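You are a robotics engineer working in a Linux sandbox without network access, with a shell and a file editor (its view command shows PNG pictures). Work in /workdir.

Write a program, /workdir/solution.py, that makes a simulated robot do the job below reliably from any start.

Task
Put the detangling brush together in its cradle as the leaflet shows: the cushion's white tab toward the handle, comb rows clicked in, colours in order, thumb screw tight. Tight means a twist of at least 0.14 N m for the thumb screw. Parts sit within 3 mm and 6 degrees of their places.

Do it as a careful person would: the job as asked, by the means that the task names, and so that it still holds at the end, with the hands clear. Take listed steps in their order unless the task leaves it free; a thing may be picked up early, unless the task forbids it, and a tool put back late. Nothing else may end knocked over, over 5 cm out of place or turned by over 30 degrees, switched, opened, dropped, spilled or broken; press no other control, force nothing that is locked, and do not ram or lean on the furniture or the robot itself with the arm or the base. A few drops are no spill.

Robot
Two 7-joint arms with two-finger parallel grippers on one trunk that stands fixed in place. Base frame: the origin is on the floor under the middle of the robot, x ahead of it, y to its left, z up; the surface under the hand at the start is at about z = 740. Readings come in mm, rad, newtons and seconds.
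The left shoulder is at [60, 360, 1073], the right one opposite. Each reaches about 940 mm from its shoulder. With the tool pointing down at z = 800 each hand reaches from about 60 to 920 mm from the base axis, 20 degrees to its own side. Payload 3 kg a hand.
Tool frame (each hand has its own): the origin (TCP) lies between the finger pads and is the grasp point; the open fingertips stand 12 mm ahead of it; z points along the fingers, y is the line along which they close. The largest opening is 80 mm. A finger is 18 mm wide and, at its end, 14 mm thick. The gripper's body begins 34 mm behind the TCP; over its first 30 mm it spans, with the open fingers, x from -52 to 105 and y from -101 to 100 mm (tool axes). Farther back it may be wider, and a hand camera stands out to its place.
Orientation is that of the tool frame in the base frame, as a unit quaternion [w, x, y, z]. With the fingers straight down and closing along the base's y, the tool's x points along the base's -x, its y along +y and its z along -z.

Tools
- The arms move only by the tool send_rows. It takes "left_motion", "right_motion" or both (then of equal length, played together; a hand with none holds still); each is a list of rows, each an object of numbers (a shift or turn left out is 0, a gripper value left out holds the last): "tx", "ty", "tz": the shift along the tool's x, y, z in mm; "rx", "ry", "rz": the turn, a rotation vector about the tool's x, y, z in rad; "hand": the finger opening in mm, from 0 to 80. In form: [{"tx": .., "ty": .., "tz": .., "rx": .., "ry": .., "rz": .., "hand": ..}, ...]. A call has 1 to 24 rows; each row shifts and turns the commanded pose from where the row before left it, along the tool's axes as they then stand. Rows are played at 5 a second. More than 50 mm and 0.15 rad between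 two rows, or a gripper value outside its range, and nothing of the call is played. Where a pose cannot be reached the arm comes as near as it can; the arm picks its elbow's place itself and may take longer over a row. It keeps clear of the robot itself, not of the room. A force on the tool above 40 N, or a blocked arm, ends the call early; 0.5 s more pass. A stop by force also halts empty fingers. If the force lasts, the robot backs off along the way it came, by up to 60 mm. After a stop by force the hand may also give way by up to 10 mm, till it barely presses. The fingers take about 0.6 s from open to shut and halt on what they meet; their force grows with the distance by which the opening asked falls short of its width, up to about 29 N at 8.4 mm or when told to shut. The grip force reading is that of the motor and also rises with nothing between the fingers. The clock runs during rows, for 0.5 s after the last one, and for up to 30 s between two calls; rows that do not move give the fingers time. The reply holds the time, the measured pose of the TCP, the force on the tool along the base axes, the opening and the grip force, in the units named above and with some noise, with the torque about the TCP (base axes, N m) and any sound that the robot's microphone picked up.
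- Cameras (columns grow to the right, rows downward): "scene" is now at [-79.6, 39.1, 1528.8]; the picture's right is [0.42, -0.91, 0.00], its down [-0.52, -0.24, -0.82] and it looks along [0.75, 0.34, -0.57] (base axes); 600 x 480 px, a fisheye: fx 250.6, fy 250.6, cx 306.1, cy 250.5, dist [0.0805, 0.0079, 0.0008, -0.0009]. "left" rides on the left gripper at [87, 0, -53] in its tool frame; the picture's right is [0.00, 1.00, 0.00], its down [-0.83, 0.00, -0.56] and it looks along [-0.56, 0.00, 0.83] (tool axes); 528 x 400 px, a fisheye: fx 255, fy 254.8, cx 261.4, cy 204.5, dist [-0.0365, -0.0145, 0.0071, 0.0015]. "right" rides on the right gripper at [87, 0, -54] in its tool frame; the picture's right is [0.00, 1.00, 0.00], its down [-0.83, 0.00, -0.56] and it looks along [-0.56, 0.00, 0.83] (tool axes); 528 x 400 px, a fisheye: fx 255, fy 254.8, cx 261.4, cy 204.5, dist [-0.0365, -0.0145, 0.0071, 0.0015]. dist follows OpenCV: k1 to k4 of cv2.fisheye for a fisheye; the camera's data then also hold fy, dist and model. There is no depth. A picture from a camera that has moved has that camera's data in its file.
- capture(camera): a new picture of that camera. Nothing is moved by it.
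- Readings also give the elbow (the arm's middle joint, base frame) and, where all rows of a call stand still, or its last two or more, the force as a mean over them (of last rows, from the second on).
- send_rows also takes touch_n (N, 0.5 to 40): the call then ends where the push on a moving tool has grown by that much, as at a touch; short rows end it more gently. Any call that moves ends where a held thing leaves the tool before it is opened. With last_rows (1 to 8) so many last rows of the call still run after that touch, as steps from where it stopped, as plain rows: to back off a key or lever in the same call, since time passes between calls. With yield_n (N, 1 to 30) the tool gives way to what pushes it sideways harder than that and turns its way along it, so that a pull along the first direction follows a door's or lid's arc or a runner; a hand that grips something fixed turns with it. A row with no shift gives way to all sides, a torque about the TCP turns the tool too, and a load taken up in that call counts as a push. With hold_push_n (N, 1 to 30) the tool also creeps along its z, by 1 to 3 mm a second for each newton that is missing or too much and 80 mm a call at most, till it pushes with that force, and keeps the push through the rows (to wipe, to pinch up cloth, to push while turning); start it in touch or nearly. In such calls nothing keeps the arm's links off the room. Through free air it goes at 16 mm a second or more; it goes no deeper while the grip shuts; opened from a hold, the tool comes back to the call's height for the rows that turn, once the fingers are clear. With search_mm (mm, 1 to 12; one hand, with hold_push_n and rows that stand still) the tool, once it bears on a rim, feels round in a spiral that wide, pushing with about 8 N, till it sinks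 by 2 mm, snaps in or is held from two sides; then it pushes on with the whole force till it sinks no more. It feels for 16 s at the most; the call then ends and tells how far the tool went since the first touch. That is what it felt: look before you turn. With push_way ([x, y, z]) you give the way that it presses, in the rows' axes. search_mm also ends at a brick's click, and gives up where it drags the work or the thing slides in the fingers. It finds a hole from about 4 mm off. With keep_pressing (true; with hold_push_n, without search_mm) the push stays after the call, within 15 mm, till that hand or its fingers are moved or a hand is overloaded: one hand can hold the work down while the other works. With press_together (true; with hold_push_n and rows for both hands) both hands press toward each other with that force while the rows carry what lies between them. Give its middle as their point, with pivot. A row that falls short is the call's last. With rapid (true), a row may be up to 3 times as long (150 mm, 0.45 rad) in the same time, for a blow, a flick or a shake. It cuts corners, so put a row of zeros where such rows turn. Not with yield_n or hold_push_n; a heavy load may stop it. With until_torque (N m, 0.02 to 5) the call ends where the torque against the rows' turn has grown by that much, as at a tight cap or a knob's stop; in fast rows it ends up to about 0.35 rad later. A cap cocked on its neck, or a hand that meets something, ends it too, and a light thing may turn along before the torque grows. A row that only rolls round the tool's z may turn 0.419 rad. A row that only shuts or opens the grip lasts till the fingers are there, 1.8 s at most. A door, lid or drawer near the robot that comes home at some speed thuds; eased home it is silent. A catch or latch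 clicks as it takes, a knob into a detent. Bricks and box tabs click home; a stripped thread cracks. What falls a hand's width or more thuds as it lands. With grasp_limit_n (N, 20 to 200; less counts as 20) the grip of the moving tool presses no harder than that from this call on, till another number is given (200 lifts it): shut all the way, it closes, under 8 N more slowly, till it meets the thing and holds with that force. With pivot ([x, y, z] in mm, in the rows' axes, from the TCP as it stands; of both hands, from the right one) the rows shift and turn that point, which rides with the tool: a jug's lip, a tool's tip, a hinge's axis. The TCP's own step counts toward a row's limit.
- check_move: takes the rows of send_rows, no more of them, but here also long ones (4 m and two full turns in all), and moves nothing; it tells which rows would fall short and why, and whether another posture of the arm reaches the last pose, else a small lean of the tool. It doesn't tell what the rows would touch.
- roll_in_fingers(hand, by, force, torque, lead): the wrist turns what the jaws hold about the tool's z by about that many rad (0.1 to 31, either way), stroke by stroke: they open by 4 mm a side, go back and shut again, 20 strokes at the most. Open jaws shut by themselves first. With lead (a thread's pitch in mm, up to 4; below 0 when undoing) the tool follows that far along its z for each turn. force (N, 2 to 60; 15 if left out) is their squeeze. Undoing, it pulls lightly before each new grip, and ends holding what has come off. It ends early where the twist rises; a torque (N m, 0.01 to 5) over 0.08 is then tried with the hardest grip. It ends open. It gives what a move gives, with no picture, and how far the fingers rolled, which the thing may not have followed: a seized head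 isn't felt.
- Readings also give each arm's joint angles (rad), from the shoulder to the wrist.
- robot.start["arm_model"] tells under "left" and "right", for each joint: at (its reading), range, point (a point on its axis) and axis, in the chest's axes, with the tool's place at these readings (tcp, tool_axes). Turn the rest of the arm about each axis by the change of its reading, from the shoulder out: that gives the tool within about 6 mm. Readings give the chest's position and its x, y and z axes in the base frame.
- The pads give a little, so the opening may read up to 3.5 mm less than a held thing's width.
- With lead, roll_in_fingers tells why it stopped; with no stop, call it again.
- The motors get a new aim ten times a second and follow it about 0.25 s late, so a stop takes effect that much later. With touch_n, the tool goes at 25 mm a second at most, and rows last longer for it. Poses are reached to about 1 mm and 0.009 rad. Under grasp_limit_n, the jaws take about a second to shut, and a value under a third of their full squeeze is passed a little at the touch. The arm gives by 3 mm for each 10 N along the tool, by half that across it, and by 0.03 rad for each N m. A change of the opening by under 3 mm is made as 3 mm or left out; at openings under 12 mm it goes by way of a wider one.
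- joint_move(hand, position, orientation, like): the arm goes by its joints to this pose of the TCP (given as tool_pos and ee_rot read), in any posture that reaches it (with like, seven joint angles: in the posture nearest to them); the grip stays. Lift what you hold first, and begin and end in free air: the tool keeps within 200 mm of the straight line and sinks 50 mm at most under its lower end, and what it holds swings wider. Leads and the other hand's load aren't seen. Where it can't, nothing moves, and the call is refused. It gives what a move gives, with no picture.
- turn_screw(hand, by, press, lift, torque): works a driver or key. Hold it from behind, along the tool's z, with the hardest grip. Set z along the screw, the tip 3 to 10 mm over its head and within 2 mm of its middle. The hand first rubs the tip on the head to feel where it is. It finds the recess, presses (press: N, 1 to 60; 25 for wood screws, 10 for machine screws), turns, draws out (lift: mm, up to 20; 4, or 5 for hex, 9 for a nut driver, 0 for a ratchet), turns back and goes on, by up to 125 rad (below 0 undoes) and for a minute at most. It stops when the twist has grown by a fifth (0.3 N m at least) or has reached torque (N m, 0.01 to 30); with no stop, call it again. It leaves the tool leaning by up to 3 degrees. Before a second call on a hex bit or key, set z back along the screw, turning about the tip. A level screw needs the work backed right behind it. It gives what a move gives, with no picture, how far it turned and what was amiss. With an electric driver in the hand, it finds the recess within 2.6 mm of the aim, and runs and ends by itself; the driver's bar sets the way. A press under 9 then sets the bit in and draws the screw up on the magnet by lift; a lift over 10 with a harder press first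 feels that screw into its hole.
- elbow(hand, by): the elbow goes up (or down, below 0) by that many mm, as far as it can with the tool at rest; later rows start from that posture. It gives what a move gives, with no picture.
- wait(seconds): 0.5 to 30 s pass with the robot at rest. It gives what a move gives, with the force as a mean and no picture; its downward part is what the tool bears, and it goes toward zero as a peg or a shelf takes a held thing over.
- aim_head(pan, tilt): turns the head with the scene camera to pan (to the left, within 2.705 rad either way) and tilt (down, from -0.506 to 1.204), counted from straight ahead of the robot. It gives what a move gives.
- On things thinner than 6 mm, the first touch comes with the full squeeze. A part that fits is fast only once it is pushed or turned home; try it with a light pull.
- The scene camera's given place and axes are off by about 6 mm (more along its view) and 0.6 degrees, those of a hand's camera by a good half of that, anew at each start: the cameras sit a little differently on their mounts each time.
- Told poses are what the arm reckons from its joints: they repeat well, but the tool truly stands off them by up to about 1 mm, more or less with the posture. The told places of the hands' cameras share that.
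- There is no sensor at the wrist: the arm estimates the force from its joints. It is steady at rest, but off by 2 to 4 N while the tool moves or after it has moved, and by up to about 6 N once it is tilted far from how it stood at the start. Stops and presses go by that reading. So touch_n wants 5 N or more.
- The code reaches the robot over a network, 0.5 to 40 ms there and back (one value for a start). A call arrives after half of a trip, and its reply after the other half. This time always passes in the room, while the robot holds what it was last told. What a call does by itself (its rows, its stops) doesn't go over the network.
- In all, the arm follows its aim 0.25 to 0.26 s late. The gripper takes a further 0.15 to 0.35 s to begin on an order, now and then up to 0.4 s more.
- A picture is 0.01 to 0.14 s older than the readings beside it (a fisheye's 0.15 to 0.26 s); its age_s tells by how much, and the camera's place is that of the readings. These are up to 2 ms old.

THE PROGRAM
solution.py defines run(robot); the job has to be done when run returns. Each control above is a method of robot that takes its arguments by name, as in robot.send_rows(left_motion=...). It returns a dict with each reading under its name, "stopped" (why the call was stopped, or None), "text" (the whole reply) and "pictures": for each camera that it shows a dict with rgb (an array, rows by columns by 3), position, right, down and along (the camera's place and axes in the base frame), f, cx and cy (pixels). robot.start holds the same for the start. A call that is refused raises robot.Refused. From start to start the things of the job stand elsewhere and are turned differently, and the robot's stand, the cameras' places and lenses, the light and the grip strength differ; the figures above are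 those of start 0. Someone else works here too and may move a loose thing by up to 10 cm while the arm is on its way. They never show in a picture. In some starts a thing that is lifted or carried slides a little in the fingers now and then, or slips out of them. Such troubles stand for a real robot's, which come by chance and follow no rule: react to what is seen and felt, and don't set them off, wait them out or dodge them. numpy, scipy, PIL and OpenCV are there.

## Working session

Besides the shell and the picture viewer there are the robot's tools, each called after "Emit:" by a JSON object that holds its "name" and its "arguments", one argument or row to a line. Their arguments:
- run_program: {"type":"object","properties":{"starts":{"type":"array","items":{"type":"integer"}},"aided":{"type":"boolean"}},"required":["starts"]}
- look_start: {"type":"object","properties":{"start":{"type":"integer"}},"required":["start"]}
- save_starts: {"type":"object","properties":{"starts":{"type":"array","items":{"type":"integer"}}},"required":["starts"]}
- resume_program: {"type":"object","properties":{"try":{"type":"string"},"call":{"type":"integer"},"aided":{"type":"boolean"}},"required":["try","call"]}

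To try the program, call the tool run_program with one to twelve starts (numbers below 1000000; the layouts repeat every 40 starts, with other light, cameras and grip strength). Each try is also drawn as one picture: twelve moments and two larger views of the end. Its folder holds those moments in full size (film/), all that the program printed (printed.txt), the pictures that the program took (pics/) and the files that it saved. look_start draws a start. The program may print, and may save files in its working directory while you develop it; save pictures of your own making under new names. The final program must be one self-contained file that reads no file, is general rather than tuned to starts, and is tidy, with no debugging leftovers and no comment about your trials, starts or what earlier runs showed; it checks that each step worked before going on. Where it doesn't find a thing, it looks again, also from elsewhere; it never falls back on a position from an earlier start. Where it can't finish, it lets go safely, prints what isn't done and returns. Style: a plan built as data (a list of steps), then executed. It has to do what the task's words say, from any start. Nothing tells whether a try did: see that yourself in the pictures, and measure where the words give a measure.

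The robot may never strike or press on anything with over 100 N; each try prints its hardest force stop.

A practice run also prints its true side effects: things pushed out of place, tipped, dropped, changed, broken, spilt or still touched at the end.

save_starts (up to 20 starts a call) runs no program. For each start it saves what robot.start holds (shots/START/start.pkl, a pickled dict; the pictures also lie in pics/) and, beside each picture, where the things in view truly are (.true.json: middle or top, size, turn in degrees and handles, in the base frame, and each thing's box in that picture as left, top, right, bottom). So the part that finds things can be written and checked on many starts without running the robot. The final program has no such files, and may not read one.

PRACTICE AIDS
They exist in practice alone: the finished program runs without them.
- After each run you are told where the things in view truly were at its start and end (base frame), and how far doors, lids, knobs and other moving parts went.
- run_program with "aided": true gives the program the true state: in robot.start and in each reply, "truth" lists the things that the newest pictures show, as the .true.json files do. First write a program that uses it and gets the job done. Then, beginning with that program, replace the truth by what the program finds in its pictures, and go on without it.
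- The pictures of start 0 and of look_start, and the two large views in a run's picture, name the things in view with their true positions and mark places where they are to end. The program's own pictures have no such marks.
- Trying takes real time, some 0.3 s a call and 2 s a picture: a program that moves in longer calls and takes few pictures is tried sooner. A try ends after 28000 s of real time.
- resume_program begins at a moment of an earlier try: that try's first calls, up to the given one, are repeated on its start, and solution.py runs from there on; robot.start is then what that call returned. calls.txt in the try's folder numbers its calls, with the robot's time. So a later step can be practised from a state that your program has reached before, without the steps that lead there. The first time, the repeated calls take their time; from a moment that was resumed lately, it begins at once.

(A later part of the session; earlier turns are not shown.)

```bash
cd /workdir; cat dev/src/h_job.py
```

```text
# ---------------------------------------------------------------- the work

TOUCH = 6.0                 # N: the push at which a careful descent ends
HOVER = 30.0                # height over a grasp from which the last look is taken
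TRAVEL_GAP = 15.0           # height kept over all things on the way
STROKE = 80.0               # degrees that the screw is turned in one stroke
RUN_IN, TIGHT = 0.18, 0.22  # N m: the twists at which the screw is taken as seated, and then as tight


def raised(tool, level):
    return shifted(tool, UP * max(0.0, level - tool[2, 3]))


class Job:
    """The two arms at the bench; one works at a time and the other waits aside."""

    def __init__(self, robot):
        self.robot, self.bench = robot, Bench()
        readings = dict(robot.start)
        self.arms = [Arm(robot, name, readings) for name in ('right', 'left')]
        self.held = None        # the move whose part is in the hand; its grasp is kept up to date

    # ---- getting about

    def park(self, arm):
        aside = upright([350, 450 * arm.side, self.bench.table + 310], 0)
        if not near(arm.tool, aside, 20, 10):
            arm.go(raised(arm.aim, self.bench.table + 160))
            arm.go(aside)

    def use(self, arm):
        self.arm = arm
        for other in self.arms:
            if other is not arm:
                self.park(other)

    def travel(self, goal, opening=None):
        """Rise, cross over all that is on the table, and come down to a pose."""
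        arm = self.arm
        points = [GRIPPER_POINTS, finger_points(arm.opening), finger_points(opening or arm.opening)]
        if self.held:
            points.append(apply(inverse(self.held.grasp), self.held.part.shape.skin[0]))
        points, relief = np.vstack(points), Relief(self.bench, self.bench.things(), TALL_CLUTTER)
        level = TRAVEL_GAP + max(tool[2, 3] - relief.clearance(apply(tool, points), 10)
                                 for tool in arm.path(arm.aim, goal, 10))
        if level > arm.aim[2, 3]:
            arm.go(raised(arm.aim, level), step=15)
        arm.go(raised(goal, level), opening=opening)
        if level > goal[2, 3]:
            arm.go(goal, step=5, touch_n=TOUCH + 2)
        if not near(arm.tool, goal, 2, 1.5):
            arm.go(goal, step=2, rest=2, touch_n=TOUCH + 2)
        if not near(arm.tool, goal, 4, 3):
            raise Stopped('the hand fell short of its pose')

    def descend(self, goal, slow=6.0):
        """Go down to a pose, the last mm slowly; returns the height left if a touch ends the way."""
        if self.arm.aim[2, 3] > goal[2, 3] + slow + 2:
            self.arm.go(shifted(goal, UP * slow), step=3, touch_n=TOUCH)
        return self.arm.tool[2, 3] - goal[2, 3] if self.arm.move(goal, step=1, touch_n=TOUCH)['stopped'] else 0.0

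    # ---- looking

    def look(self):
        self.arm.send(REST * 2)
        return self.arm.look()

    def viewpoint(self, place, distance, twist):
        """A tool pose that far from a place and pointing at it, leaning as little as the reach allows."""
        way = heading(place - self.arm.shoulder)
        for lean in range(0, 50, 10):
            rotation = turn('z', way) @ turn('y', -lean) @ turn('z', -twist * self.arm.side) @ DOWN
            tool = pose(place - distance * rotation[:, 2], rotation)
            if self.arm.reaches(tool):
                break
        return self.within_reach(tool)

    def within_reach(self, tool):
        inward = unit((self.arm.shoulder - tool[:3, 3]) * (1, 1, 0))
        return next(pulled for pulled in (shifted(tool, inward * by) for by in range(0, 600, 5))
                    if self.arm.reaches(pulled, 10))

    def look_near(self, place, distance, twist):
        """A view of a place by the nearer arm, from high enough to clear all things."""
        self.use(min(self.arms, key=lambda arm: np.linalg.norm((place - arm.shoulder)[:2]) + 30 * arm.side))
        tool = self.viewpoint(place, distance, twist)
        room = Relief(self.bench, self.bench.things(), TALL_CLUTTER).room(tool, 80, 10)
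        self.travel(shifted(tool, UP * max(0.0, TRAVEL_GAP - room)), 80)
        return self.look()

    def overview(self, centre, height=275.0):
        """Views of the table's near and far part on this arm's side."""
        views = []
        for ahead in (-90, 70):
            place = [centre[0] + ahead, centre[1] + 20 + 130 * self.arm.side, self.bench.table + height]
            self.arm.go(raised(self.arm.aim, place[2]))
            self.arm.go(self.within_reach(upright(place, 0, 12)), opening=80)
            views.append(self.look())
        return views

    def circle_brush(self):
        """Close views of the brush from all round, which tell how the camera sits on its mount."""
        place = self.bench.back.pose[:3, 3] + UP * 75
        views = []
        for twist, tilt in ((-85, 0), (0, 0), (60, 22), (60, -18), (100, 0), (165, 0)):
            self.arm.go(self.within_reach(upright(place, heading(place - self.arm.shoulder) - twist * self.arm.side, tilt)))
            views.append(self.look())
        return views

    def calibrate(self, views):
        """Fit the brush's pose and a camera's mount to its views; returns how well they then agree."""
        back = Thing(BACK, self.bench.back.pose, [8, 8, 0.01, 0.003, 0.003, 0.05])
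        fit(back, views, reaches=(16, 12, 8, 5, 3, 2, 1.5, 1.5), mount_slack=[4, 4, 4, 0.008, 0.008, 0.008])
        self.bench.back.pose = back.pose
        return np.mean([back.support(view) for view in views])

    def feel_height(self):
        """Touch the floor of the pocket with the shut fingers, which gives the table's height."""
        bench, arm = self.bench, self.arm
        floor = upright(apply(bench.back.pose, UP * (POCKET_FLOOR + 12)), heading(bench.back.pose[:3, 0]) + 180)
        arm.go(shifted(floor, UP * 30), opening=0, rest=3)
        height = self.descend(shifted(floor, UP * -12), 22) - 12
        arm.go(shifted(floor, UP * 50))
        if abs(height) > 10:
            raise Stopped('the pocket was not felt where it was seen')
        bench.table = bench.back.pose[2, 3] + height
        bench.back.pose = shifted(bench.back.pose, UP * height)

    def survey(self):
        """Find the brush, calibrate both cameras on it, and find all else."""
        bench, right, left = self.bench, *self.arms
        ahead = np.array([600.0, 0.0, bench.table])
        if not bench.find(bench.back, [arm.look() for arm in self.arms], ahead, (350, 500)):
            views = [view for arm in self.arms for view in (self.use(arm) or self.overview(ahead))]
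            if not bench.find(bench.back, views, ahead, (350, 500)):
                raise Stopped('the brush was not seen')
        wide, close = [], {}
        for arm in (left, right):
            self.use(arm)
            wide += self.overview(bench.back.middle)
            close[arm] = self.circle_brush()
        if self.calibrate(close[right]) > 0.25:
            self.feel_height()
        if min(self.calibrate(close[arm]) for arm in (left, right)) < 0.4:
            raise Stopped('the close views of the brush do not agree')
        bench.take_stock(wide)

    def seek(self, part):
        """Look for a part round the place where it last was, then all over the table; True if it is found."""
        bench = self.bench
        views = []
        for twist in (0, 75, -60) if part.place is not None else ():
            views.append(self.look_near(part.place, 130, twist))
            bench.observe(views[-1])
            if bench.find(part, views, part.place, (170, 170)):
                return True
        for height, arm in product((275.0, 200.0), self.arms):
            self.use(arm)
            if bench.find(part, self.overview(bench.back.middle, height)):
                return True
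        return False

    def inspect(self, part):
        """Look at a part from close by, from two sides."""
        for twist in (0, 75):
            if part.pose is not None:
                self.bench.observe(self.look_near(part.middle, 70, twist), part)
        part.sure = part.pose is not None

    # ---- handling

    def approach(self, move):
        """Hover over a part and look again; returns its pose, or None if it no longer lies as planned."""
        part, planned = move.part, move.origin @ move.grasp
        self.use(move.arm)
        self.travel(shifted(planned, UP * HOVER), 0 if move.purpose == 'drag' else move.width + 2 * move.margin)
        self.bench.observe(self.look(), part)
        if part.pose is None:
            return None
        where = nearest_twin(part.kind, part.pose, move.origin)
        if not (near(where @ move.grasp, planned, 3, 6)
                and Planner(self.bench, self.arms, part).has_room(where, move, move.margin - 1)):
            return None
        part.sure, part.views = False, []
        self.arm.go(shifted(where @ move.grasp, UP * (HOVER - 4)))
        return where

    def pick(self, move, where):
        """Close the fingers on a part that lies at this pose."""
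        part = move.part
        part.failed.append(move.grasp)
        if self.descend(where @ move.grasp) > 1.5:
            raise Stopped(f'the fingers met something at the {part.name}')
        self.arm.grip(0)
        if not max(move.width - 5, 1.5) < self.arm.opening < move.width + 2.5:
            self.arm.grip(move.width + 2 * move.margin)
            raise Stopped(f'the fingers did not close on the {part.name} as expected')
        part.failed.pop()
        self.held = move._replace(grasp=inverse(where) @ self.arm.tool)
        part.forget()

    def drag(self, move, where):
        """Press lightly on a part that lies at this pose and draw it over the table."""
        arm, shift = self.arm, move.goal[:3, 3] - move.origin[:3, 3]
        if not 1 < self.descend(shifted(where @ move.grasp, UP * -4), 10) < 8:
            raise Stopped(f'the {move.part.name} was not felt where it was seen')
        arm.go(shifted(arm.aim, shift), step=4, hold_push_n=8, push_way=arm.downward)
        move.part.pose = shifted(where, shift)
        arm.go(shifted(arm.aim, UP * HOVER), step=10)

    def carry_out(self, move):
        where = self.approach(move)
        if where is None:
            return
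        if move.purpose == 'drag':
            self.drag(move, where)
        elif move.purpose == 'fit':
            self.pick(move, where)
            self.insert()
        else:
            self.pick(move, where)
            self.put_down(move.goal)

    def let_go(self, where, rise=HOVER):
        """Open the hand on a part that stands at this pose, and rise from it."""
        move, self.held = self.held, None
        move.part.pose = where
        self.arm.grip(move.width + 8)
        self.arm.go(shifted(self.arm.aim, UP * rise), step=10)

    def put_down(self, goal):
        """Lay the held part on the table; one that is to stand is lowered till it touches."""
        part, tool = self.held.part, goal @ self.held.grasp
        self.travel(shifted(tool, UP * 14))
        self.descend(shifted(tool, UP * (-1.0 if self.held.purpose == 'tip' else 0.6)), 12)
        self.let_go(laid_flat(part.kind, goal, self.bench.table))
        part.sure = nearest_rest(part.kind, goal).degrees < 12

    def sight_seat(self):
        """Fit the held part and its seat to one picture; returns the part's pose at home."""
        bench, part, view = self.bench, self.held.part, self.look()
        held = Thing(part.kind.gripped or part.shape, view.tool @ inverse(self.held.grasp),
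                     [2, 2, 2, 0.02, 0.1, 0.02], view.tool[:3, :3])
        if fit(held, [view], bench.things(), (8, 5, 3, 2, 1.5)).support(view, bench.things()) < 0.3:
            raise Stopped(f'the {part.name} is not in the fingers as it was taken')
        self.held = self.held._replace(grasp=inverse(held.pose) @ view.tool)
        bench.refit_brush(view, held)
        return nearest_twin(part.kind, bench.home(part), self.held.goal)

    def push_home(self, tool):
        """Lower the held part into its seat and press it, feeling round for the seat if it bears on the rim."""
        arm, part, clicks = self.arm, self.held.part, self.arm.clicks
        on_rim = self.descend(shifted(tool, UP * -2), 20) - 2 > part.kind.entry / 2
        plain = {'hold_push_n': part.kind.push}
        for push in [plain] * (not on_rim) + [{**plain, 'search_mm': 3}] + [{'hold_push_n': 30}] * part.kind.clicks:
            arm.send(REST * 6, push_way=arm.downward, **push)
            if arm.clicks > clicks if part.kind.clicks else arm.tool[2, 3] < tool[2, 3] + 2:
                return
        raise Stopped(f'the {part.name} did not ' + ('click in' if part.kind.clicks else 'go home'))

    def insert(self):
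        """Bring the held part over its seat, aim it by two looks, push it home and see that it sits."""
        arm, part = self.arm, self.held.part
        self.travel(shifted(self.held.goal @ self.held.grasp, UP * 42))
        tool = self.sight_seat() @ self.held.grasp
        arm.go(shifted(tool, UP * 42))
        arm.go(shifted(tool, UP * (part.kind.entry + 6)), step=3, touch_n=TOUCH)
        home = self.sight_seat()
        tool = home @ self.held.grasp
        arm.go(shifted(tool, UP * (part.kind.entry + 4)))
        self.push_home(tool)
        self.let_go(home, 40)
        for view in (self.look, lambda: self.look_near(part.middle, 70, 75)):
            if self.bench.sits(part, view()):
                part.fitted = True
                return
        part.fitted = part.kind.clicks      # what has clicked in would pull its seat out with it
        raise Stopped(f'the {part.name} is not seen in its place')

    def fit_part(self, name):
        """Move a part, and whatever is in its way, till it sits in its place."""
        part = self.bench.parts[name]
        for _ in range(14):
            if part.fitted:
                return
            for other in self.bench.loose():
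                if other.pose is None and (other is part or not other.missing):
                    other.missing = not self.seek(other)
            if part.missing:
                raise Stopped(f'the {name} was not seen')
            if not part.sure:
                self.inspect(part)
                continue
            move = next_move(self.bench, self.arms, part)
            if move is None:
                part.sure = False
                raise Stopped(f'there is no room to take the {name}')
            if not move.part.sure:
                self.inspect(move.part)
            else:
                self.carry_out(move)
        if not part.fitted:
            raise Stopped(f'the {name} did not get to its place')

    def screw_gap(self, screw):
        """How far a picture shows the screw's knob over the frame."""
        view = self.look()
        screw.slack = np.array([1, 1, 4, 1e-3, 1e-3, 1e-3])
        if fit(screw, [view], self.bench.things(screw), (8, 5, 3, 2, 1.5)).support(view, self.bench.things(screw)) < 0.3:
            raise Stopped(f'the {screw.name} is not seen in its hole')
        return screw.pose[2, 3] - self.bench.home(screw)[2, 3] + THREAD_LENGTH

    def tighten(self, name):
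        """Turn the screw in by short strokes, which keep the fingers clear of the comb rows."""
        screw, yaw = self.bench.parts[name], heading(self.bench.back.pose[:3, 0]) + 180 + STROKE / 2
        seated = upright(self.bench.home(screw)[:3, 3] + UP * (16 - THREAD_LENGTH), yaw)
        self.use(next(arm for arm in self.arms if arm.reaches(seated)))
        self.travel(shifted(seated, UP * 30), 33)
        left = min(self.screw_gap(screw), THREAD_LENGTH)
        self.arm.go(shifted(seated, UP * left), step=2, touch_n=TOUCH)
        twists = [RUN_IN, TIGHT]
        while twists and left > -THREAD_LENGTH:
            self.arm.go(shifted(seated, UP * max(left, 0.0)), opening=33)
            reply = self.arm.call('roll_in_fingers', hand=self.arm.name, by=float(np.radians(STROKE)), force=15,
                                  torque=twists[0], lead=THREAD_PITCH)
            if 'twist at the wrist rose' in reply['text']:
                twists.pop(0)
            left -= THREAD_PITCH * STROKE / 360
        screw.pose[2, 3] = self.bench.home(screw)[2, 3] - THREAD_LENGTH + max(left, 0.0)
        self.arm.go(shifted(self.arm.aim, UP * 20), step=10)
        self.arm.go(shifted(seated, UP * 30))
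        if self.screw_gap(screw) > 2.5 or twists:
            raise Stopped(f'the {name} is not down and tight')

    def lay_back(self):
        """Lay the held part down on a free place, as it lay when it was taken."""
        move = self.held
        planner = Planner(self.bench, self.arms, move.part)
        move = planner.placing([move], planner.free_poses(move.origin, STAGE) + planner.free_poses(move.origin, STAGE, level=False))
        self.put_down(move.goal if move else self.held.origin)

    def recover(self):
        """After a step went wrong: rise clear, and lay down what the hand still holds."""
        arm = self.arm
        arm.move(shifted(arm.aim, UP * 25), step=10)
        try:
            if self.held and arm.opening > max(self.held.width - 6, 1.5):
                self.lay_back()
        except (Stopped, self.robot.Refused) as trouble:
            print(f'laying a part down: {trouble}')
        if self.held:
            self.held.part.place, self.held = np.append(arm.tool[:2, 3], self.bench.table), None
            arm.grip(min(arm.opening + 8, 80))
            arm.move(shifted(arm.aim, UP * HOVER), step=10)

    def withdraw(self):
        for arm in self.arms:
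            self.park(arm)


PLAN = [
    ('find the parts', Job.survey),
    ('put the cushion in, tab toward the handle', Job.fit_part, 'cushion'),
    *[(f'click the {colour} comb row in', Job.fit_part, f'{colour} row') for colour in ROW_COLOURS],
    ('lay the frame on', Job.fit_part, 'frame'),
    ('set the thumb screw in its hole', Job.fit_part, 'thumb screw'),
    ('tighten the thumb screw', Job.tighten, 'thumb screw'),
]
ATTEMPTS = 6


def run(robot):
    job = Job(robot)
    for number, (words, action, *arguments) in enumerate(PLAN):
        for _ in range(ATTEMPTS):
            try:
                action(job, *arguments)
                break
            except (Stopped, robot.Refused) as trouble:
                print(f'{words}: {trouble}')
                job.recover()
        else:
            print('Not done: ' + '; '.join(step[0] for step in PLAN[number:]))
            break
    job.withdraw()
```

```bash
cd /workdir; cat dev/src/a_head.py dev/src/c_parts.py dev/src/e_arm.py
```

```text
"""Assemble the detangling brush in its cradle with two arms and their hand cameras.

Lengths are in mm and angles in rad unless a name says degrees. A pose is a 4x4 matrix.
"""
from collections import namedtuple
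from functools import cached_property, lru_cache
from itertools import islice, product

import cv2
import numpy as np
from scipy import ndimage
from scipy.spatial.transform import Rotation

# ---------------------------------------------------------------- poses

LEVEL = np.eye(3)
AHEAD, LEFT, UP = LEVEL


def turn(axis, degrees):
    """Rotation matrix about a named axis."""
    return Rotation.from_euler(axis, degrees, degrees=True).as_matrix()


def pose(position=(0, 0, 0), rotation=None):
    matrix = np.eye(4)
    matrix[:3, 3] = position
    if rotation is not None:
        matrix[:3, :3] = rotation
    return matrix


def inverse(matrix):
    return pose(-matrix[:3, :3].T @ matrix[:3, 3], matrix[:3, :3].T)


def apply(matrix, points):
    return np.asarray(points, float) @ matrix[:3, :3].T + matrix[:3, 3]


def small_pose(step):
    """Pose from three shifts and a rotation vector."""
    return pose(step[:3], Rotation.from_rotvec(step[3:6]).as_matrix())


def pose_step(matrix):
    return np.concatenate([matrix[:3, 3], Rotation.from_matrix(matrix[:3, :3]).as_rotvec()])


def shifted(matrix, shift):
    return pose(matrix[:3, 3] + shift, matrix[:3, :3])


def nudged(matrix, step, axes):
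    """The pose shifted, and turned about its own origin, along these axes."""
    return pose(matrix[:3, 3] + axes @ step[:3], Rotation.from_rotvec(axes @ step[3:6]).as_matrix() @ matrix[:3, :3])


def gap(a, b):
    """Distance and angle in degrees between two poses."""
    angle = Rotation.from_matrix(a[:3, :3].T @ b[:3, :3]).magnitude()
    return float(np.linalg.norm(a[:3, 3] - b[:3, 3])), float(np.degrees(angle))


def near(a, b, distance, degrees):
    return bool((np.array(gap(a, b)) < (distance, degrees)).all())


def lattice(xs, ys, z):
    """A level grid of points."""
    return np.stack(np.meshgrid(xs, ys, [z], indexing='ij'), -1)[:, :, 0].astype(float)


def unit(vectors):
    return vectors / np.maximum(np.linalg.norm(vectors, axis=-1, keepdims=True), 1e-9)


def heading(vector):
    """Direction of a vector in the table's plane, in degrees."""
    return float(np.degrees(np.arctan2(vector[1], vector[0])))


def wrap(degrees):
    return (degrees + 180.0) % 360.0 - 180.0


# ---------------------------------------------------------------- the kit
# The brush's frame has its origin on the table under the middle of the pocket, and x toward the handle.

TABLE_HEIGHT = 740.0        # roughly; it is measured at the start
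ROW_COLOURS = ['red', 'orange', 'yellow', 'green', 'blue']      # from the tip toward the handle
RIM_HEIGHT, POCKET_FLOOR, CUSHION_HEIGHT, FRAME_HEIGHT = 22.0, 17.0, 12.0, 8.0
SLOT_PITCH, SCREW_HOLE, HOLDER_HEIGHT = 16.0, 64.0, 17.5
THREAD_LENGTH, THREAD_PITCH = 6.0, 1.0

BACK = Shape([
    Block((0, 0), (103.4, 55.4), (9, RIM_HEIGHT), 10, 'purple'),
    Block((68, 0), (36, 23.6), (9, RIM_HEIGHT), 0, 'purple'),
    Block((117.3, 0), (94.6, 23.2), (9, RIM_HEIGHT), 10, 'purple'),
    Block((0, 0), (88, 46), (POCKET_FLOOR, RIM_HEIGHT), 0, 'purple', cut=True),
    Block((44, 0), (10, 17.2), (POCKET_FLOOR + 2, RIM_HEIGHT), 0, 'purple', cut=True),
    Block((SCREW_HOLE, 0), (5.1, 5.1), (10, RIM_HEIGHT), 2.55, 'purple', cut=True),
], 2.5)
CRADLE = Shape([Block((27, 0), (196, 87.6), (0, 7.8), 0, 'brown'), Block((-56, 0), (7, 31), (1, 17), 0, 'brown')]
               + [Block((x, side * y), size, (1, top), 0, 'brown') for side in (-1, 1)
                  for x, y, size, top in ((-28, 33, (17, 8), 17), (28, 33, (17, 8), 17), (56, 22, (7, 11), 17),
                                          (105, 17, (19, 8), 17), (80, 34, (7, 7), 10))], 3.0)
RACK = Shape([Block((0, 0), (183.6, 51.8), (0, 3.8), 0, 'brown')]
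             + [Block((36 * slot + side * 6.2, 0), (4, 29.6), (1, 11), 0, 'brown')
                for slot in range(-2, 3) for side in (-1, 1)], 3.0)
HOLDER = Shape([Block((0, 0), (26, 26), (0, HOLDER_HEIGHT), 13, 'brown'),
                Block((0, 0), (6, 6), (1, HOLDER_HEIGHT), 3, 'brown', cut=True)], 1.5)
CUSHION, CUSHION_GRIPPED = (         # the fingers squash its rubber a little
    Shape([Block((0, 0), (87, 45 * squash), (0, 4.9), 0, 'black'),
           Block((0, 0), (82.2, 41 * squash), (1, CUSHION_HEIGHT), 0, 'black'),
           Block((45.4, 0), (6, 14.4), (2.4, 5.2), 0, 'white'),
           Block((39.4, 0), (4.4, 14.6), (10, CUSHION_HEIGHT + 0.3), 0, 'white')]
          + [Block((SLOT_PITCH * slot, 0), (7.5, 33 * squash), (3, CUSHION_HEIGHT), 0, 'black', cut=True)
             for slot in range(-2, 3)]) for squash in (1.0, 0.96))
FRAME = Shape([Block((0, 0), (104, 56), (0, FRAME_HEIGHT), 10.5, 'white'),
               Block((62, 0), (30, 22), (0, FRAME_HEIGHT), 0, 'white'),
               Block((0, 0), (83.4, 42), (0, FRAME_HEIGHT), 0, 'white', cut=True),
               Block((SCREW_HOLE, 0), (6.4, 6.4), (0, FRAME_HEIGHT), 3.2, 'white', cut=True)])
# A comb row stands on its foot at z = 0; the screw's origin is under its knob, the shank points down.
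ROWS = {colour: Shape([Block((0, 0), (6.4, 31.6), (0, 10), 0, colour),
                       Block((0, 0), (8.2, 36.5), (9, 16.5), 0, colour)]
                      + [Block((0, 6.6 * (tooth - 2.5)), (3.9, 3.9), (15.5, 32.5), 1.95, colour, taper=0.65)
                         for tooth in range(6)], 1.6) for colour in ROW_COLOURS}
SCREW, SCREW_GRIPPED = (             # the hand's shadow changes its colours
    Shape([Block((0, 0), (21.2, 21.2), (0, 12), 10.6, knob), Block((0, 0), (4.6, 4.6), (-15.5, 1), 2.3, shank)], 1.3)
    for knob, shank in (('pink', 'steel'), ('shaded pink', 'shaded steel')))

# A hold: the point between the pads and the line along which they close (part's frame), the part's width there,
# how far the fingertips reach below the point, a cost for being a worse hold, and a shift toward the camera's side.
Hold = namedtuple('Hold', 'point axis width depth cost lead', defaults=(0.0,))
ROW_HOLDS = ([Hold((0, 0, 12.75 + aside), LEFT, 36.5, depth, 0.8 * abs(aside) + cost)
              for aside in (0, 4, -4, 7.5, -7.5) for depth, cost in ((2.8, 0), (0.9, 7), (-0.6, 14))]
             + [Hold((0, aside, 16.25), UP, 32.5, 2.8, 8 + 0.5 * abs(aside)) for aside in (0, 6, -6, 11, -11)]
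             + [Hold((0, aside, height), AHEAD, width, 2.8, 16 + 0.3 * abs(aside))
                for aside in (0, 12, -12) for height, width in ((12.75, 8.2), (3, 6.4), (26, 3.4))])
CUSHION_HOLDS = [Hold((aside, 0, 8.5), LEFT, 41, 1.5, 0.3 * abs(aside)) for aside in (0, 15, -15, 28, -28)]
FRAME_HOLDS = ([Hold((aside, 0, 4), LEFT, 56, 2, 0.2 * abs(aside - 5)) for aside in (5, 28, -15, -30)]
               + [Hold((66, 0, 4), LEFT, 22, 2, 12), Hold((-46.85, 0, 4), AHEAD, 10.3, 2, 16)]
               + [Hold((aside, side * 24.5, 4), LEFT, 7, 2, 16) for aside in (0, 20, -20) for side in (-1, 1)])
SCREW_HOLDS = ([Hold((0, 0, 6 + aside), turn('z', yaw) @ LEFT, 21.2, depth, abs(aside) + cost)
                for yaw in (0, 45, 90, 135) for aside in (0, 5, -5) for depth, cost in ((7, 0), (4, 3), (2.5, 9))]
               + [Hold((0, 0, 6), UP, 12, -4.2, 10), Hold((0, 0, -1.75), UP, 27.5, 5, 15)])

# A kind of part: its shape, the ways it can lie (the usual one first), the degrees about its z after which it
# looks the same, its holds, and its shape in the fingers if that differs. Then, how it is fitted: from which way
# of lying, by which hold and at which pitch of the fingers; the thing it goes into, its pose there, how deep it
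# enters, the push, and whether it clicks.
Kind = namedtuple('Kind', 'shape rests symmetry holds gripped ready hold pitch seat home entry push clicks',
                  defaults=((LEVEL,), 360, (), None, 0, None, 0, None, None, 0.0, 0.0, False))
ON_SIDE = turn('y', 90)
KIT = {
    'brush back': Kind(BACK), 'rack': Kind(RACK), 'holder': Kind(HOLDER),
    'cushion': Kind(CUSHION, holds=CUSHION_HOLDS, gripped=CUSHION_GRIPPED, hold=CUSHION_HOLDS[0],
                    seat='brush back', home=pose([0, 0, POCKET_FLOOR]), entry=5.0, push=10.0),
    **{colour + ' row': Kind(ROWS[colour], (ON_SIDE, LEVEL, turn('x', 90)), 180, ROW_HOLDS,
                             ready=1, hold=Hold((0, 0, 12.75), LEFT, 36.5, 1.5, 0, 2.5), seat='cushion',
                             home=pose([SLOT_PITCH * (slot - 2), 0, 3]), entry=9.0, push=24.0, clicks=True)
       for slot, colour in enumerate(ROW_COLOURS)},
    'frame': Kind(FRAME, holds=FRAME_HOLDS, hold=FRAME_HOLDS[0],
                  seat='cushion', home=pose([0, 0, RIM_HEIGHT - POCKET_FLOOR]), entry=7.0, push=10.0),
    'thumb screw': Kind(SCREW, (ON_SIDE, turn('y', 180)), 3, SCREW_HOLDS, SCREW_GRIPPED,
                        hold=Hold((0, 0, 7), LEFT, 21.2, 5.5, 0), pitch=55, seat='frame',
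                        home=pose([SCREW_HOLE, 0, FRAME_HEIGHT + THREAD_LENGTH]), entry=9.5, push=6.0),
}


@lru_cache
def twins(symmetry):
    """The turns about its z that leave a part looking the same."""
    return np.array([turn('z', yaw) for yaw in range(0, 360, symmetry)])


def nearest_twin(kind, where, other):
    """Of the poses in which a part looks as it does at `where`, the one that is turned most like `other`."""
    turns = twins(kind.symmetry)
    return where @ pose(rotation=turns[(turns * (where[:3, :3].T @ other[:3, :3])).sum((1, 2)).argmax()])


Rest = namedtuple('Rest', 'number degrees pose')


def nearest_rest(kind, where):
    """The way of lying that a pose is nearest to, how far it is off, and its twin that the rest describes."""
    turns = twins(kind.symmetry)
    agreement = np.array([rest[2] @ turns @ where[2, :3] for rest in kind.rests])
    number, twin = np.unravel_index(agreement.argmax(), agreement.shape)
    return Rest(int(number), np.degrees(np.arccos(min(agreement.max(), 1.0))), where @ pose(rotation=turns[twin].T))


def laid_flat(kind, where, surface):
    """The pose that a part would settle into on a level surface."""
    rest = nearest_rest(kind, where)
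    lean = Rotation.align_vectors([UP], [rest.pose[:3, :3] @ kind.rests[rest.number][2]])[0].as_matrix()
    return resting(kind.shape, lean @ rest.pose[:3, :3], [*apply(where, kind.shape.box.mean(0))[:2], surface])

# ---------------------------------------------------------------- arms

DOWN = np.diag([-1.0, 1.0, -1.0])       # fingers straight down, camera toward the robot
ROW_SHIFT, ROW_TURN, ROWS_PER_CALL = 45.0, 0.14, 24
ROW_KEYS = 'tx', 'ty', 'tz', 'rx', 'ry', 'rz'
REST = [{'tx': 0.0}]


def upright(position, yaw, tilt=0.0):
    """Tool pose with the fingers down; `tilt` leans it about its y so that the camera rises."""
    return pose(position, turn('z', yaw) @ DOWN @ turn('y', tilt))


def yaw_and_lean(rotation):
    """A tool orientation as a yaw in degrees followed by a lean (rotation vector, base axes)."""
    axis = np.cross(-UP, rotation[:, 2])
    lean = unit(axis) * np.arctan2(np.linalg.norm(axis), -rotation[2, 2])
    return heading(Rotation.from_rotvec(-lean).apply(-rotation[:, 0])), lean


class Stopped(Exception):
    """A step did not work out; the text says what was seen or felt."""


class Arm:
    """One arm with its gripper and camera."""

    def __init__(self, robot, name, readings):
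        self.robot, self.name, self.readings = robot, name, readings
        self.side = 1 if name == 'left' else -1
        self.shoulder = np.array(robot.start['chest position']) + robot.start['arm_model'][name]['point'][0]
        self.mount = np.zeros(6)
        self.aim, self.doubt = self.tool, 1.0
        self.clicks = 0     # how many snaps have been heard

    @property
    def tool(self):
        w, x, y, z = self.readings[self.name + '_ee_rot']
        return pose(self.readings[self.name + '_tool_pos'], Rotation.from_quat([x, y, z, w]).as_matrix())

    @property
    def opening(self):
        return self.readings[self.name + '_opening']

    @property
    def downward(self):
        """The way down, in the tool's axes."""
        return list(map(float, -self.aim[2, :3]))

    def call(self, control, **arguments):
        """A control after which the commanded pose is taken from the readings."""
        reply = getattr(self.robot, control)(**arguments)
        self.readings.update(reply)
        self.aim, self.doubt = self.tool, 1.0
        self.clicks += any(line.startswith('heard') and 'snap' in line for line in reply['text'].splitlines())
        return reply

    def send(self, rows, **options):
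        """Play rows in as many calls as they need; the last reply is returned.

        The joints move in steps, so the tool stands a little off its commanded pose. That pose is
        therefore followed through the rows and drawn only gradually toward the readings.
        """
        for start in range(0, len(rows), ROWS_PER_CALL):
            batch, aim, doubt = rows[start:start + ROWS_PER_CALL], self.aim, self.doubt
            for row in batch:
                aim = aim @ small_pose([row.get(key, 0.0) for key in ROW_KEYS])
            doubt += (gap(aim, self.aim)[0] / 300) ** 2
            reply = self.call('send_rows', **{self.name + '_motion': batch}, **options)
            if reply['stopped'] or 'hold_push_n' in options:
                break
            if not near(aim, self.tool, 2.5, 2.5):      # the arm may still be on its way
                self.call('send_rows', **{self.name + '_motion': REST * 3})
            if near(aim, self.tool, 2.5, 2.5):
                gain = doubt / (doubt + 1)
                self.aim, self.doubt = aim @ small_pose(gain * pose_step(inverse(aim) @ self.tool)), gain
        return reply

    def twist(self, tool):
        """The wrist's turn from the arm's plane in degrees, on the side on which the joint allows it."""
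        offset = yaw_and_lean(tool[:3, :3])[0] - heading(tool[:3, 3] - self.shoulder)
        return wrap(offset + 45 * self.side) - 45 * self.side

    def reaches(self, tool, spare=6.0):
        """Whether a pose lies well within the arm's stretch and the wrist's turn."""
        flange = tool[:3, 3] - 207 * tool[:3, 2] - self.shoulder
        along = flange @ tool[:3, 2]
        stretch = np.hypot(along, np.sqrt(max(flange @ flange - along ** 2, 0)) - 88)
        lean = np.degrees(np.linalg.norm(yaw_and_lean(tool[:3, :3])[1]))
        return stretch < 719 - spare and abs(self.twist(tool) + 45 * self.side) < 149 - lean

    def path(self, start, goal, step):
        """Poses along a straight line from `start` on, with the wrist turning the way its joint allows."""
        leans = [yaw_and_lean(end[:3, :3])[1] for end in (start, goal)]
        yaws = [self.twist(end) + heading(end[:3, 3] - self.shoulder) for end in (start, goal)]
        swing = np.hypot(np.radians(yaws[1] - yaws[0]), np.linalg.norm(leans[1] - leans[0]))
        count = int(max(1, np.ceil(gap(start, goal)[0] / step), np.ceil(1.1 * swing / ROW_TURN)))
        return [pose(start[:3, 3] + share * (goal[:3, 3] - start[:3, 3]),
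                     Rotation.from_rotvec(leans[0] + share * (leans[1] - leans[0])).as_matrix()
                     @ turn('z', yaws[0] + share * (yaws[1] - yaws[0])) @ DOWN)
                for share in np.linspace(0, 1, count + 1)]

    def move(self, goal, opening=None, step=ROW_SHIFT, rest=0, **options):
        """Go to a tool pose on a straight line."""
        path = self.path(self.aim, goal, step)
        rows = [dict(zip(ROW_KEYS, map(float, pose_step(inverse(last) @ here)))) for last, here in zip(path, path[1:])]
        if opening is not None:
            rows[0]['hand'] = float(opening)
        return self.send(rows + REST * rest, **options)

    def go(self, goal, **options):
        """A move that is to meet nothing."""
        stopped = self.move(goal, **options)['stopped']
        if stopped:
            raise Stopped(f'the {self.name} arm was stopped: {stopped}')

    def grip(self, opening, **options):
        return self.send([{'hand': float(opening)}] + REST * 2, **options)

    def look(self):
        picture = self.robot.capture(camera=self.name)['pictures'][self.name]
        return View(picture, self.tool, self.opening, self.mount)
```

```bash
cd /workdir; cat dev/src/f_bench.py
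```

```text
# ---------------------------------------------------------------- the bench

ON_TABLE = [4, 4, 0.01, 1e-4, 1e-4, 0.15]       # slack of a thing that lies flat
PROPPED = [4, 4, 4, 0.15, 0.15, 0.15]           # slack of a thing that may lean on another
WORK_AREA = (330, 430)                          # half spans round the brush in which parts are sought
CLOSE = 260.0                                   # nearness from which a view shows how a part lies
LEAST_OVERLAP, CONVINCING = 0.35, 2.1            # a sighting's least overlap, and the merit that ends the search
LEAFLET_LEAN = 33.0                             # degrees from upright

Sighting = namedtuple('Sighting', 'merit overlap pose views')
NOT_SEEN = Sighting(0.0, 0.0, None, [])


class Part(Thing):
    """A thing of the kit. Its pose is None while it is in a hand or isn't found."""

    def __init__(self, name):
        self.name, self.kind = name, KIT[name]
        super().__init__(self.kind.shape, None)
        self.views = []         # the closest views of it since it last moved
        self.sure = False       # whether it has been seen from close by, or put down, since
        self.fitted = False
        self.failed = []        # grasps that didn't work, in its own frame
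        self.place = None       # where it was last known to be
        self.missing = False    # whether a search for it was in vain

    def forget(self):
        if self.pose is not None:
            self.place = self.middle
        self.pose, self.views, self.sure = None, [], False

    @property
    def rest(self):
        return nearest_rest(self.kind, self.pose)


def nearness(view, point):
    """The distance from which a view shows a point, counting a slanting look as farther."""
    sight = view.camera()[:3, 3] - point
    return np.linalg.norm(sight) ** 1.5 / max(sight[2], 1.0) ** 0.5 if view.shows(view.project([point]))[0] else np.inf


def closest(views, point):
    """The three views that show a point best, each from a place of its own, less any much worse than the first."""
    entries = distinct([(-nearness(view, point), view) for view in views], lambda a, b: gap(a[1].told, b[1].told)[0] > 40, 3)
    return [view for merit, view in entries if merit > 2.5 * entries[0][0]]


class Bench:
    """What the pictures have told of the table: the kit, the leaflet behind it and other things."""

    def __init__(self):
        self.table = TABLE_HEIGHT
        self.parts = {name: Part(name) for name in KIT}
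        self.back = self.parts['brush back']
        self.leaflet = None                                     # a point of its foot and the way behind it
        self.clutter, self.large = np.zeros((0, 2)), np.zeros(0, bool)
        self.wood = None                                        # outline of the wooden top

    def things(self, *without):
        """All that has a known place, but for those named."""
        known = [part for part in self.parts.values() if part.pose is not None and part not in without]
        return known + [Thing(CRADLE, self.back.pose)] * (self.back in known)

    def loose(self):
        return [part for part in self.parts.values() if part.kind.seat and not part.fitted]

    def surface(self, part):
        return self.table + (BACK.box[0, 2] if part is self.back else 0.0)

    def home(self, part):
        return self.parts[part.kind.seat].pose @ part.kind.home

    def on_brush(self, part):
        """Whether a loose part lies over the brush's head or the hole for the screw."""
        x, y, z = apply(inverse(self.back.pose), part.skin(5)).T
        return bool(((z > POCKET_FLOOR - 2) & ((np.abs(x) < 53) & (np.abs(y) < 29) | (np.hypot(x - SCREW_HOLE, y) < 18))).any())

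    def before_leaflet(self, points):
        """How far points lie before the foot of the leaflet."""
        return np.inf if self.leaflet is None else (self.leaflet[0] - points[..., :2]) @ self.leaflet[1]

    def on_wood(self, point):
        """How far a point lies inside the wooden top."""
        return cv2.pointPolygonTest(self.wood, (float(point[0]), float(point[1])), True)

    def sunk(self, part, thing):
        """How deep a loose part would be in the table or in other things if it lay as this thing does."""
        points = thing.skin(5)
        return -min(other.distance(points).min() for other in self.things(part)), self.table - points[:, 2].min()

    def settled(self, part, guess, views, reaches):
        """A guess at a part's pose fitted to views: flat on the table and, unless it lies free there, leaning too."""
        others, level = self.things(part), laid_flat(part.kind, guess, self.surface(part))
        fits = [fit(Thing(part.shape, level, ON_TABLE), views, others, reaches)]
        if part in self.loose() and (self.sunk(part, fits[0])[0] > -0.5
                                     or not near(level, nearest_rest(part.kind, guess).pose, 2, 4)):
            fits.append(fit(Thing(part.shape, guess, PROPPED), views, others, reaches))
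        return fits

    def judged(self, part, thing, views):
        """How well a pose of a part is borne out by the first view, and by the others."""
        others, rest = self.things(part), nearest_rest(part.kind, thing.pose)
        overlaps = [thing.overlap(view) or 0.0 for view in views]
        proofs = [overlap + 0.5 * thing.marks(view)
                  + (thing.support(view, others) if nearness(view, thing.middle) < CLOSE else 0.6 * overlap)
                  for overlap, view in zip(overlaps, views)]
        merit = proofs[0] + 0.5 * np.mean(proofs[1:] or [0.5 * proofs[0]]) - 0.1 * (rest.number > 0)
        if part in self.loose():
            merit -= 0.08 * (thing.slack[2] > 1) + 0.1 * max(0.0, max(self.sunk(part, thing)) - 1.5)
        return Sighting(merit, overlaps[0], rest.pose, views)

    def identify(self, part, views, place, guesses=()):
        """The likeliest pose of a part near a place, by the first view and any others that agree with it."""
        def unlike(a, b):
            return gap(nearest_twin(part.kind, a[1], b[1]), b[1])[1] > 30

        def tried(poses, used, reaches=(6, 4, 2.5, 1.5)):
            return ranked(self.judged(part, thing, used) for guess in poses
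                          for thing in self.settled(part, guess, used, reaches))

        close = nearness(views[0], place) < CLOSE
        span = np.ptp(part.shape.box, axis=0).max() / 2 + 30
        centre = np.array([*place[:2], self.surface(part)])
        found = ranked(entry for rest, count in zip(part.kind.rests, (10, 2, 2) if close else (2, 1))
                       for entry in distinct(sightings(views[0], part.shape, rest, centre, (span, span), span / 40, 6),
                                             unlike, count))
        trials = tried([*guesses, *(guess for overlap, guess in found if overlap > max(0.2, 0.75 * found[0][0]))], views[:1])
        if len(views) > 1:
            trials = ranked(trials + tried([*guesses, *(trial.pose for trial in trials[:4])], views))
            if close and part in self.loose() and not (trials and trials[0].merit > CONVINCING):
                found = [entry for entry in tumbled(views, part.shape, centre) if nearest_rest(part.kind, entry[1]).degrees < 100]
                trials += tried([guess for _, guess in distinct(found, unlike, 8)], views, (10, 6, 4, 2.5, 1.5))
        return ranked(trials + [NOT_SEEN])[0]

    def likelihood(self, part, place):
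        """Less than 1 for a place where something else would explain a patch of the part's tone."""
        alike = [thing for thing in self.things(part) if thing.shape.tone == part.shape.tone]
        taken = (any(thing.distance(place[None])[0] < 10 for thing in alike)
                 or (np.linalg.norm(self.clutter[self.large] - place[:2], axis=1) < 8).any())
        return 0.0 if self.before_leaflet(place) < 0 else 0.55 if taken else 1.0

    def find(self, part, views, centre=None, spans=WORK_AREA):
        """Seek a part in these views, the newest last; its pose is None if they don't show it."""
        centre = np.array([*(self.back.middle if centre is None else centre)[:2], self.surface(part)])
        found = [(overlap, np.append(apply(guess, part.shape.box.mean(0))[:2], centre[2])) for view in views
                 for overlap, guess in sightings(view, part.shape, part.kind.rests[0], centre, spans, 3.0, 15)
                 if overlap > 0.15]
        found = ranked((overlap * self.likelihood(part, place), place) for overlap, place in found)
        trials = [(LEAST_OVERLAP, NOT_SEEN)]
        for overlap, place in distinct(found, lambda a, b: np.linalg.norm(a[1] - b[1]) > 30, 3):
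            gone = [index for index, view in enumerate(views) if self.shows_empty(view, part, place)]
            since = closest(views[max(gone, default=-1) + 1:], place)
            if since and overlap > 0.6 * found[0][0]:
                sighting = self.identify(part, since, place)
                trials.append((sighting.overlap * self.likelihood(part, place), sighting))
        part.forget()
        _, _, part.pose, part.views = ranked(trials)[0][1]
        if part.pose is not None:       # its patch may have been taken for clutter
            apart = part.distance(np.insert(self.clutter, 2, self.table + 4, axis=1)) > 6
            self.clutter, self.large = self.clutter[apart], self.large[apart]
        return part.pose is not None

    def in_sight(self, view, points, *without):
        """Whether a view shows most of these points, with nothing in the way."""
        seen = view.shows(view.project(points))
        for thing in self.things(*without):
            seen[seen] = ~thing.hides(points[seen], view.camera()[:3, 3])
        return seen.mean() > 0.7

    def shows_empty(self, view, part, place):
        """Whether a view has a clear sight of a place and shows none of the part's tone there."""
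        span = min(np.ptp(part.shape.box, axis=0)[1], 60) / 2 + 4
        points = place + lattice(*[np.linspace(-span, span, 12)] * 2, 6).reshape(-1, 3)
        return (nearness(view, place) < 700 and self.in_sight(view, points, part)
                and sample(view.likeness(part.shape.tone), view.project(points)).mean() < 0.03)

    def observe(self, view, target=None):
        """Bring the loose parts up to date with a new view; it was aimed at the target."""
        for part in self.loose():
            if part.pose is None or part is not target and not self.in_sight(view, part.skin(60), part):
                continue
            distance, overlap = nearness(view, part.middle), part.overlap(view)
            if distance > 2 * CLOSE or overlap is None:
                continue
            best = min([nearness(other, part.middle) for other in part.views], default=0.0)
            if part is target or distance < min(CLOSE, 0.7 * best) or overlap < (0.3 if distance < CLOSE else 0.1):
                earlier = [other for other in closest([view] + part.views, part.middle) if gap(other.told, view.told)[0] > 40]
                sighting = self.identify(part, [view] + earlier[:2], part.middle, [part.pose])
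                if sighting.overlap < LEAST_OVERLAP:
                    self.find(part, [view], part.middle, (140, 140))
                else:
                    part.sure &= near(sighting.pose, part.rest.pose, 5, 360) or part is target
                    part.pose, part.views = sighting.pose, sighting.views

    def refit_brush(self, view, *before):
        """Fit the brush and what lies in it to a close view; `before` are things that hide some of it."""
        for part in (self.back, self.parts['cushion'], self.parts['frame']):
            if part is self.back or part.fitted:
                part.pose, play, reaches = (part.pose, 3.0, (4, 2.5, 1.5)) if part is self.back else (self.home(part), 1.2, (2, 1.5))
                others = self.things(part) + list(before)
                seen = fit(Thing(part.shape, part.pose, ON_TABLE), [view], others, reaches)
                if seen.support(view, others) > 0.3 and near(seen.pose, part.pose, play, 1.5):
                    part.pose = seen.pose

    def sits(self, part, view):
        """Whether a view shows a part at the pose in its seat that it is believed to have."""
        self.refit_brush(view)
        part.pose, others = nearest_twin(part.kind, self.home(part), part.pose), self.things(part)
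        seen = fit(Thing(part.shape, part.pose, [2, 2, 2, 0.05, 0.05, 0.05]), [view], others, (4, 2.5, 1.5))
        return seen.support(view, others) > 0.3 and near(seen.pose, part.pose, 3, 5)

    def find_leaflet(self, views):
        """Find the line behind the brush at which the wood gives way to white paper."""
        best = 0.0
        for yaw in np.arange(-8.0, 8.1, 1.0):
            axes = turn('z', yaw) @ self.back.pose[:3, :3]
            points = self.back.pose[:3, 3] + lattice(np.arange(-130, 131, 10), np.arange(150, 360), 0) @ axes.T
            paper, count = 0.0, 1e-6
            for view in views:
                pixels = view.project(points)
                seen = view.shows(pixels)
                paper += (seen * sample(view.likeness('white') - view.likeness('wood'), pixels)).sum(0)
                count += seen.sum(0)
            rise = np.convolve(paper / count, np.r_[np.ones(6), -np.ones(6)], 'valid')
            if rise.max() > best:
                best, self.leaflet = rise.max(), (points[len(points) // 2, rise.argmax() + 5, :2], axes[:2, 1])

    def find_clutter(self, views):
        """Note the wooden top, the spots that coloured things outside the kit take up, and which are large."""
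        points = lattice(np.arange(-280, 300, 4), np.arange(-560, 560, 4), 0) + [*self.back.middle[:2], self.table]
        foreign, wood, count = 0.0, 0.0, 1e-6
        for view in views:
            known = view.paint(np.zeros_like(view.clear), [c for thing in self.things() for c in thing.corners()])
            vivid = ramp(view.hsv[..., 1] - 0.33, 0.1) * ramp(view.hsv[..., 2] - 0.12, 0.1) * (1 - view.likeness('wood'))
            pixels = view.project(points)
            seen = view.shows(pixels)
            foreign += seen * sample(vivid * (1 - cv2.dilate(known, np.ones((7, 7), np.uint8))), pixels)
            wood += seen * sample(view.likeness('wood') * (view.hsv[..., 2] > 0.45), pixels)
            count += seen
        self.wood = cv2.convexHull(points[ndimage.binary_opening(wood / count > 0.6, np.ones((9, 9)))][:, :2].astype(np.float32))
        taken = ndimage.binary_opening((foreign / count > 0.55) & (self.before_leaflet(points) > 0), np.ones((3, 3)))
        labels, _ = ndimage.label(ndimage.binary_closing(taken, np.ones((3, 3))))
        self.clutter, self.large = points[labels > 0][:, :2], np.bincount(labels.ravel())[labels[labels > 0]] > 170

    def take_stock(self, views):
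        """Find all that isn't yet known in views of the whole table."""
        if self.leaflet is None:
            self.find_leaflet(views)
        for parts in ([self.parts['rack'], self.parts['holder']], self.loose()):
            for part in parts:
                if part.pose is None:
                    self.find(part, views)
            self.find_clutter(views)
```

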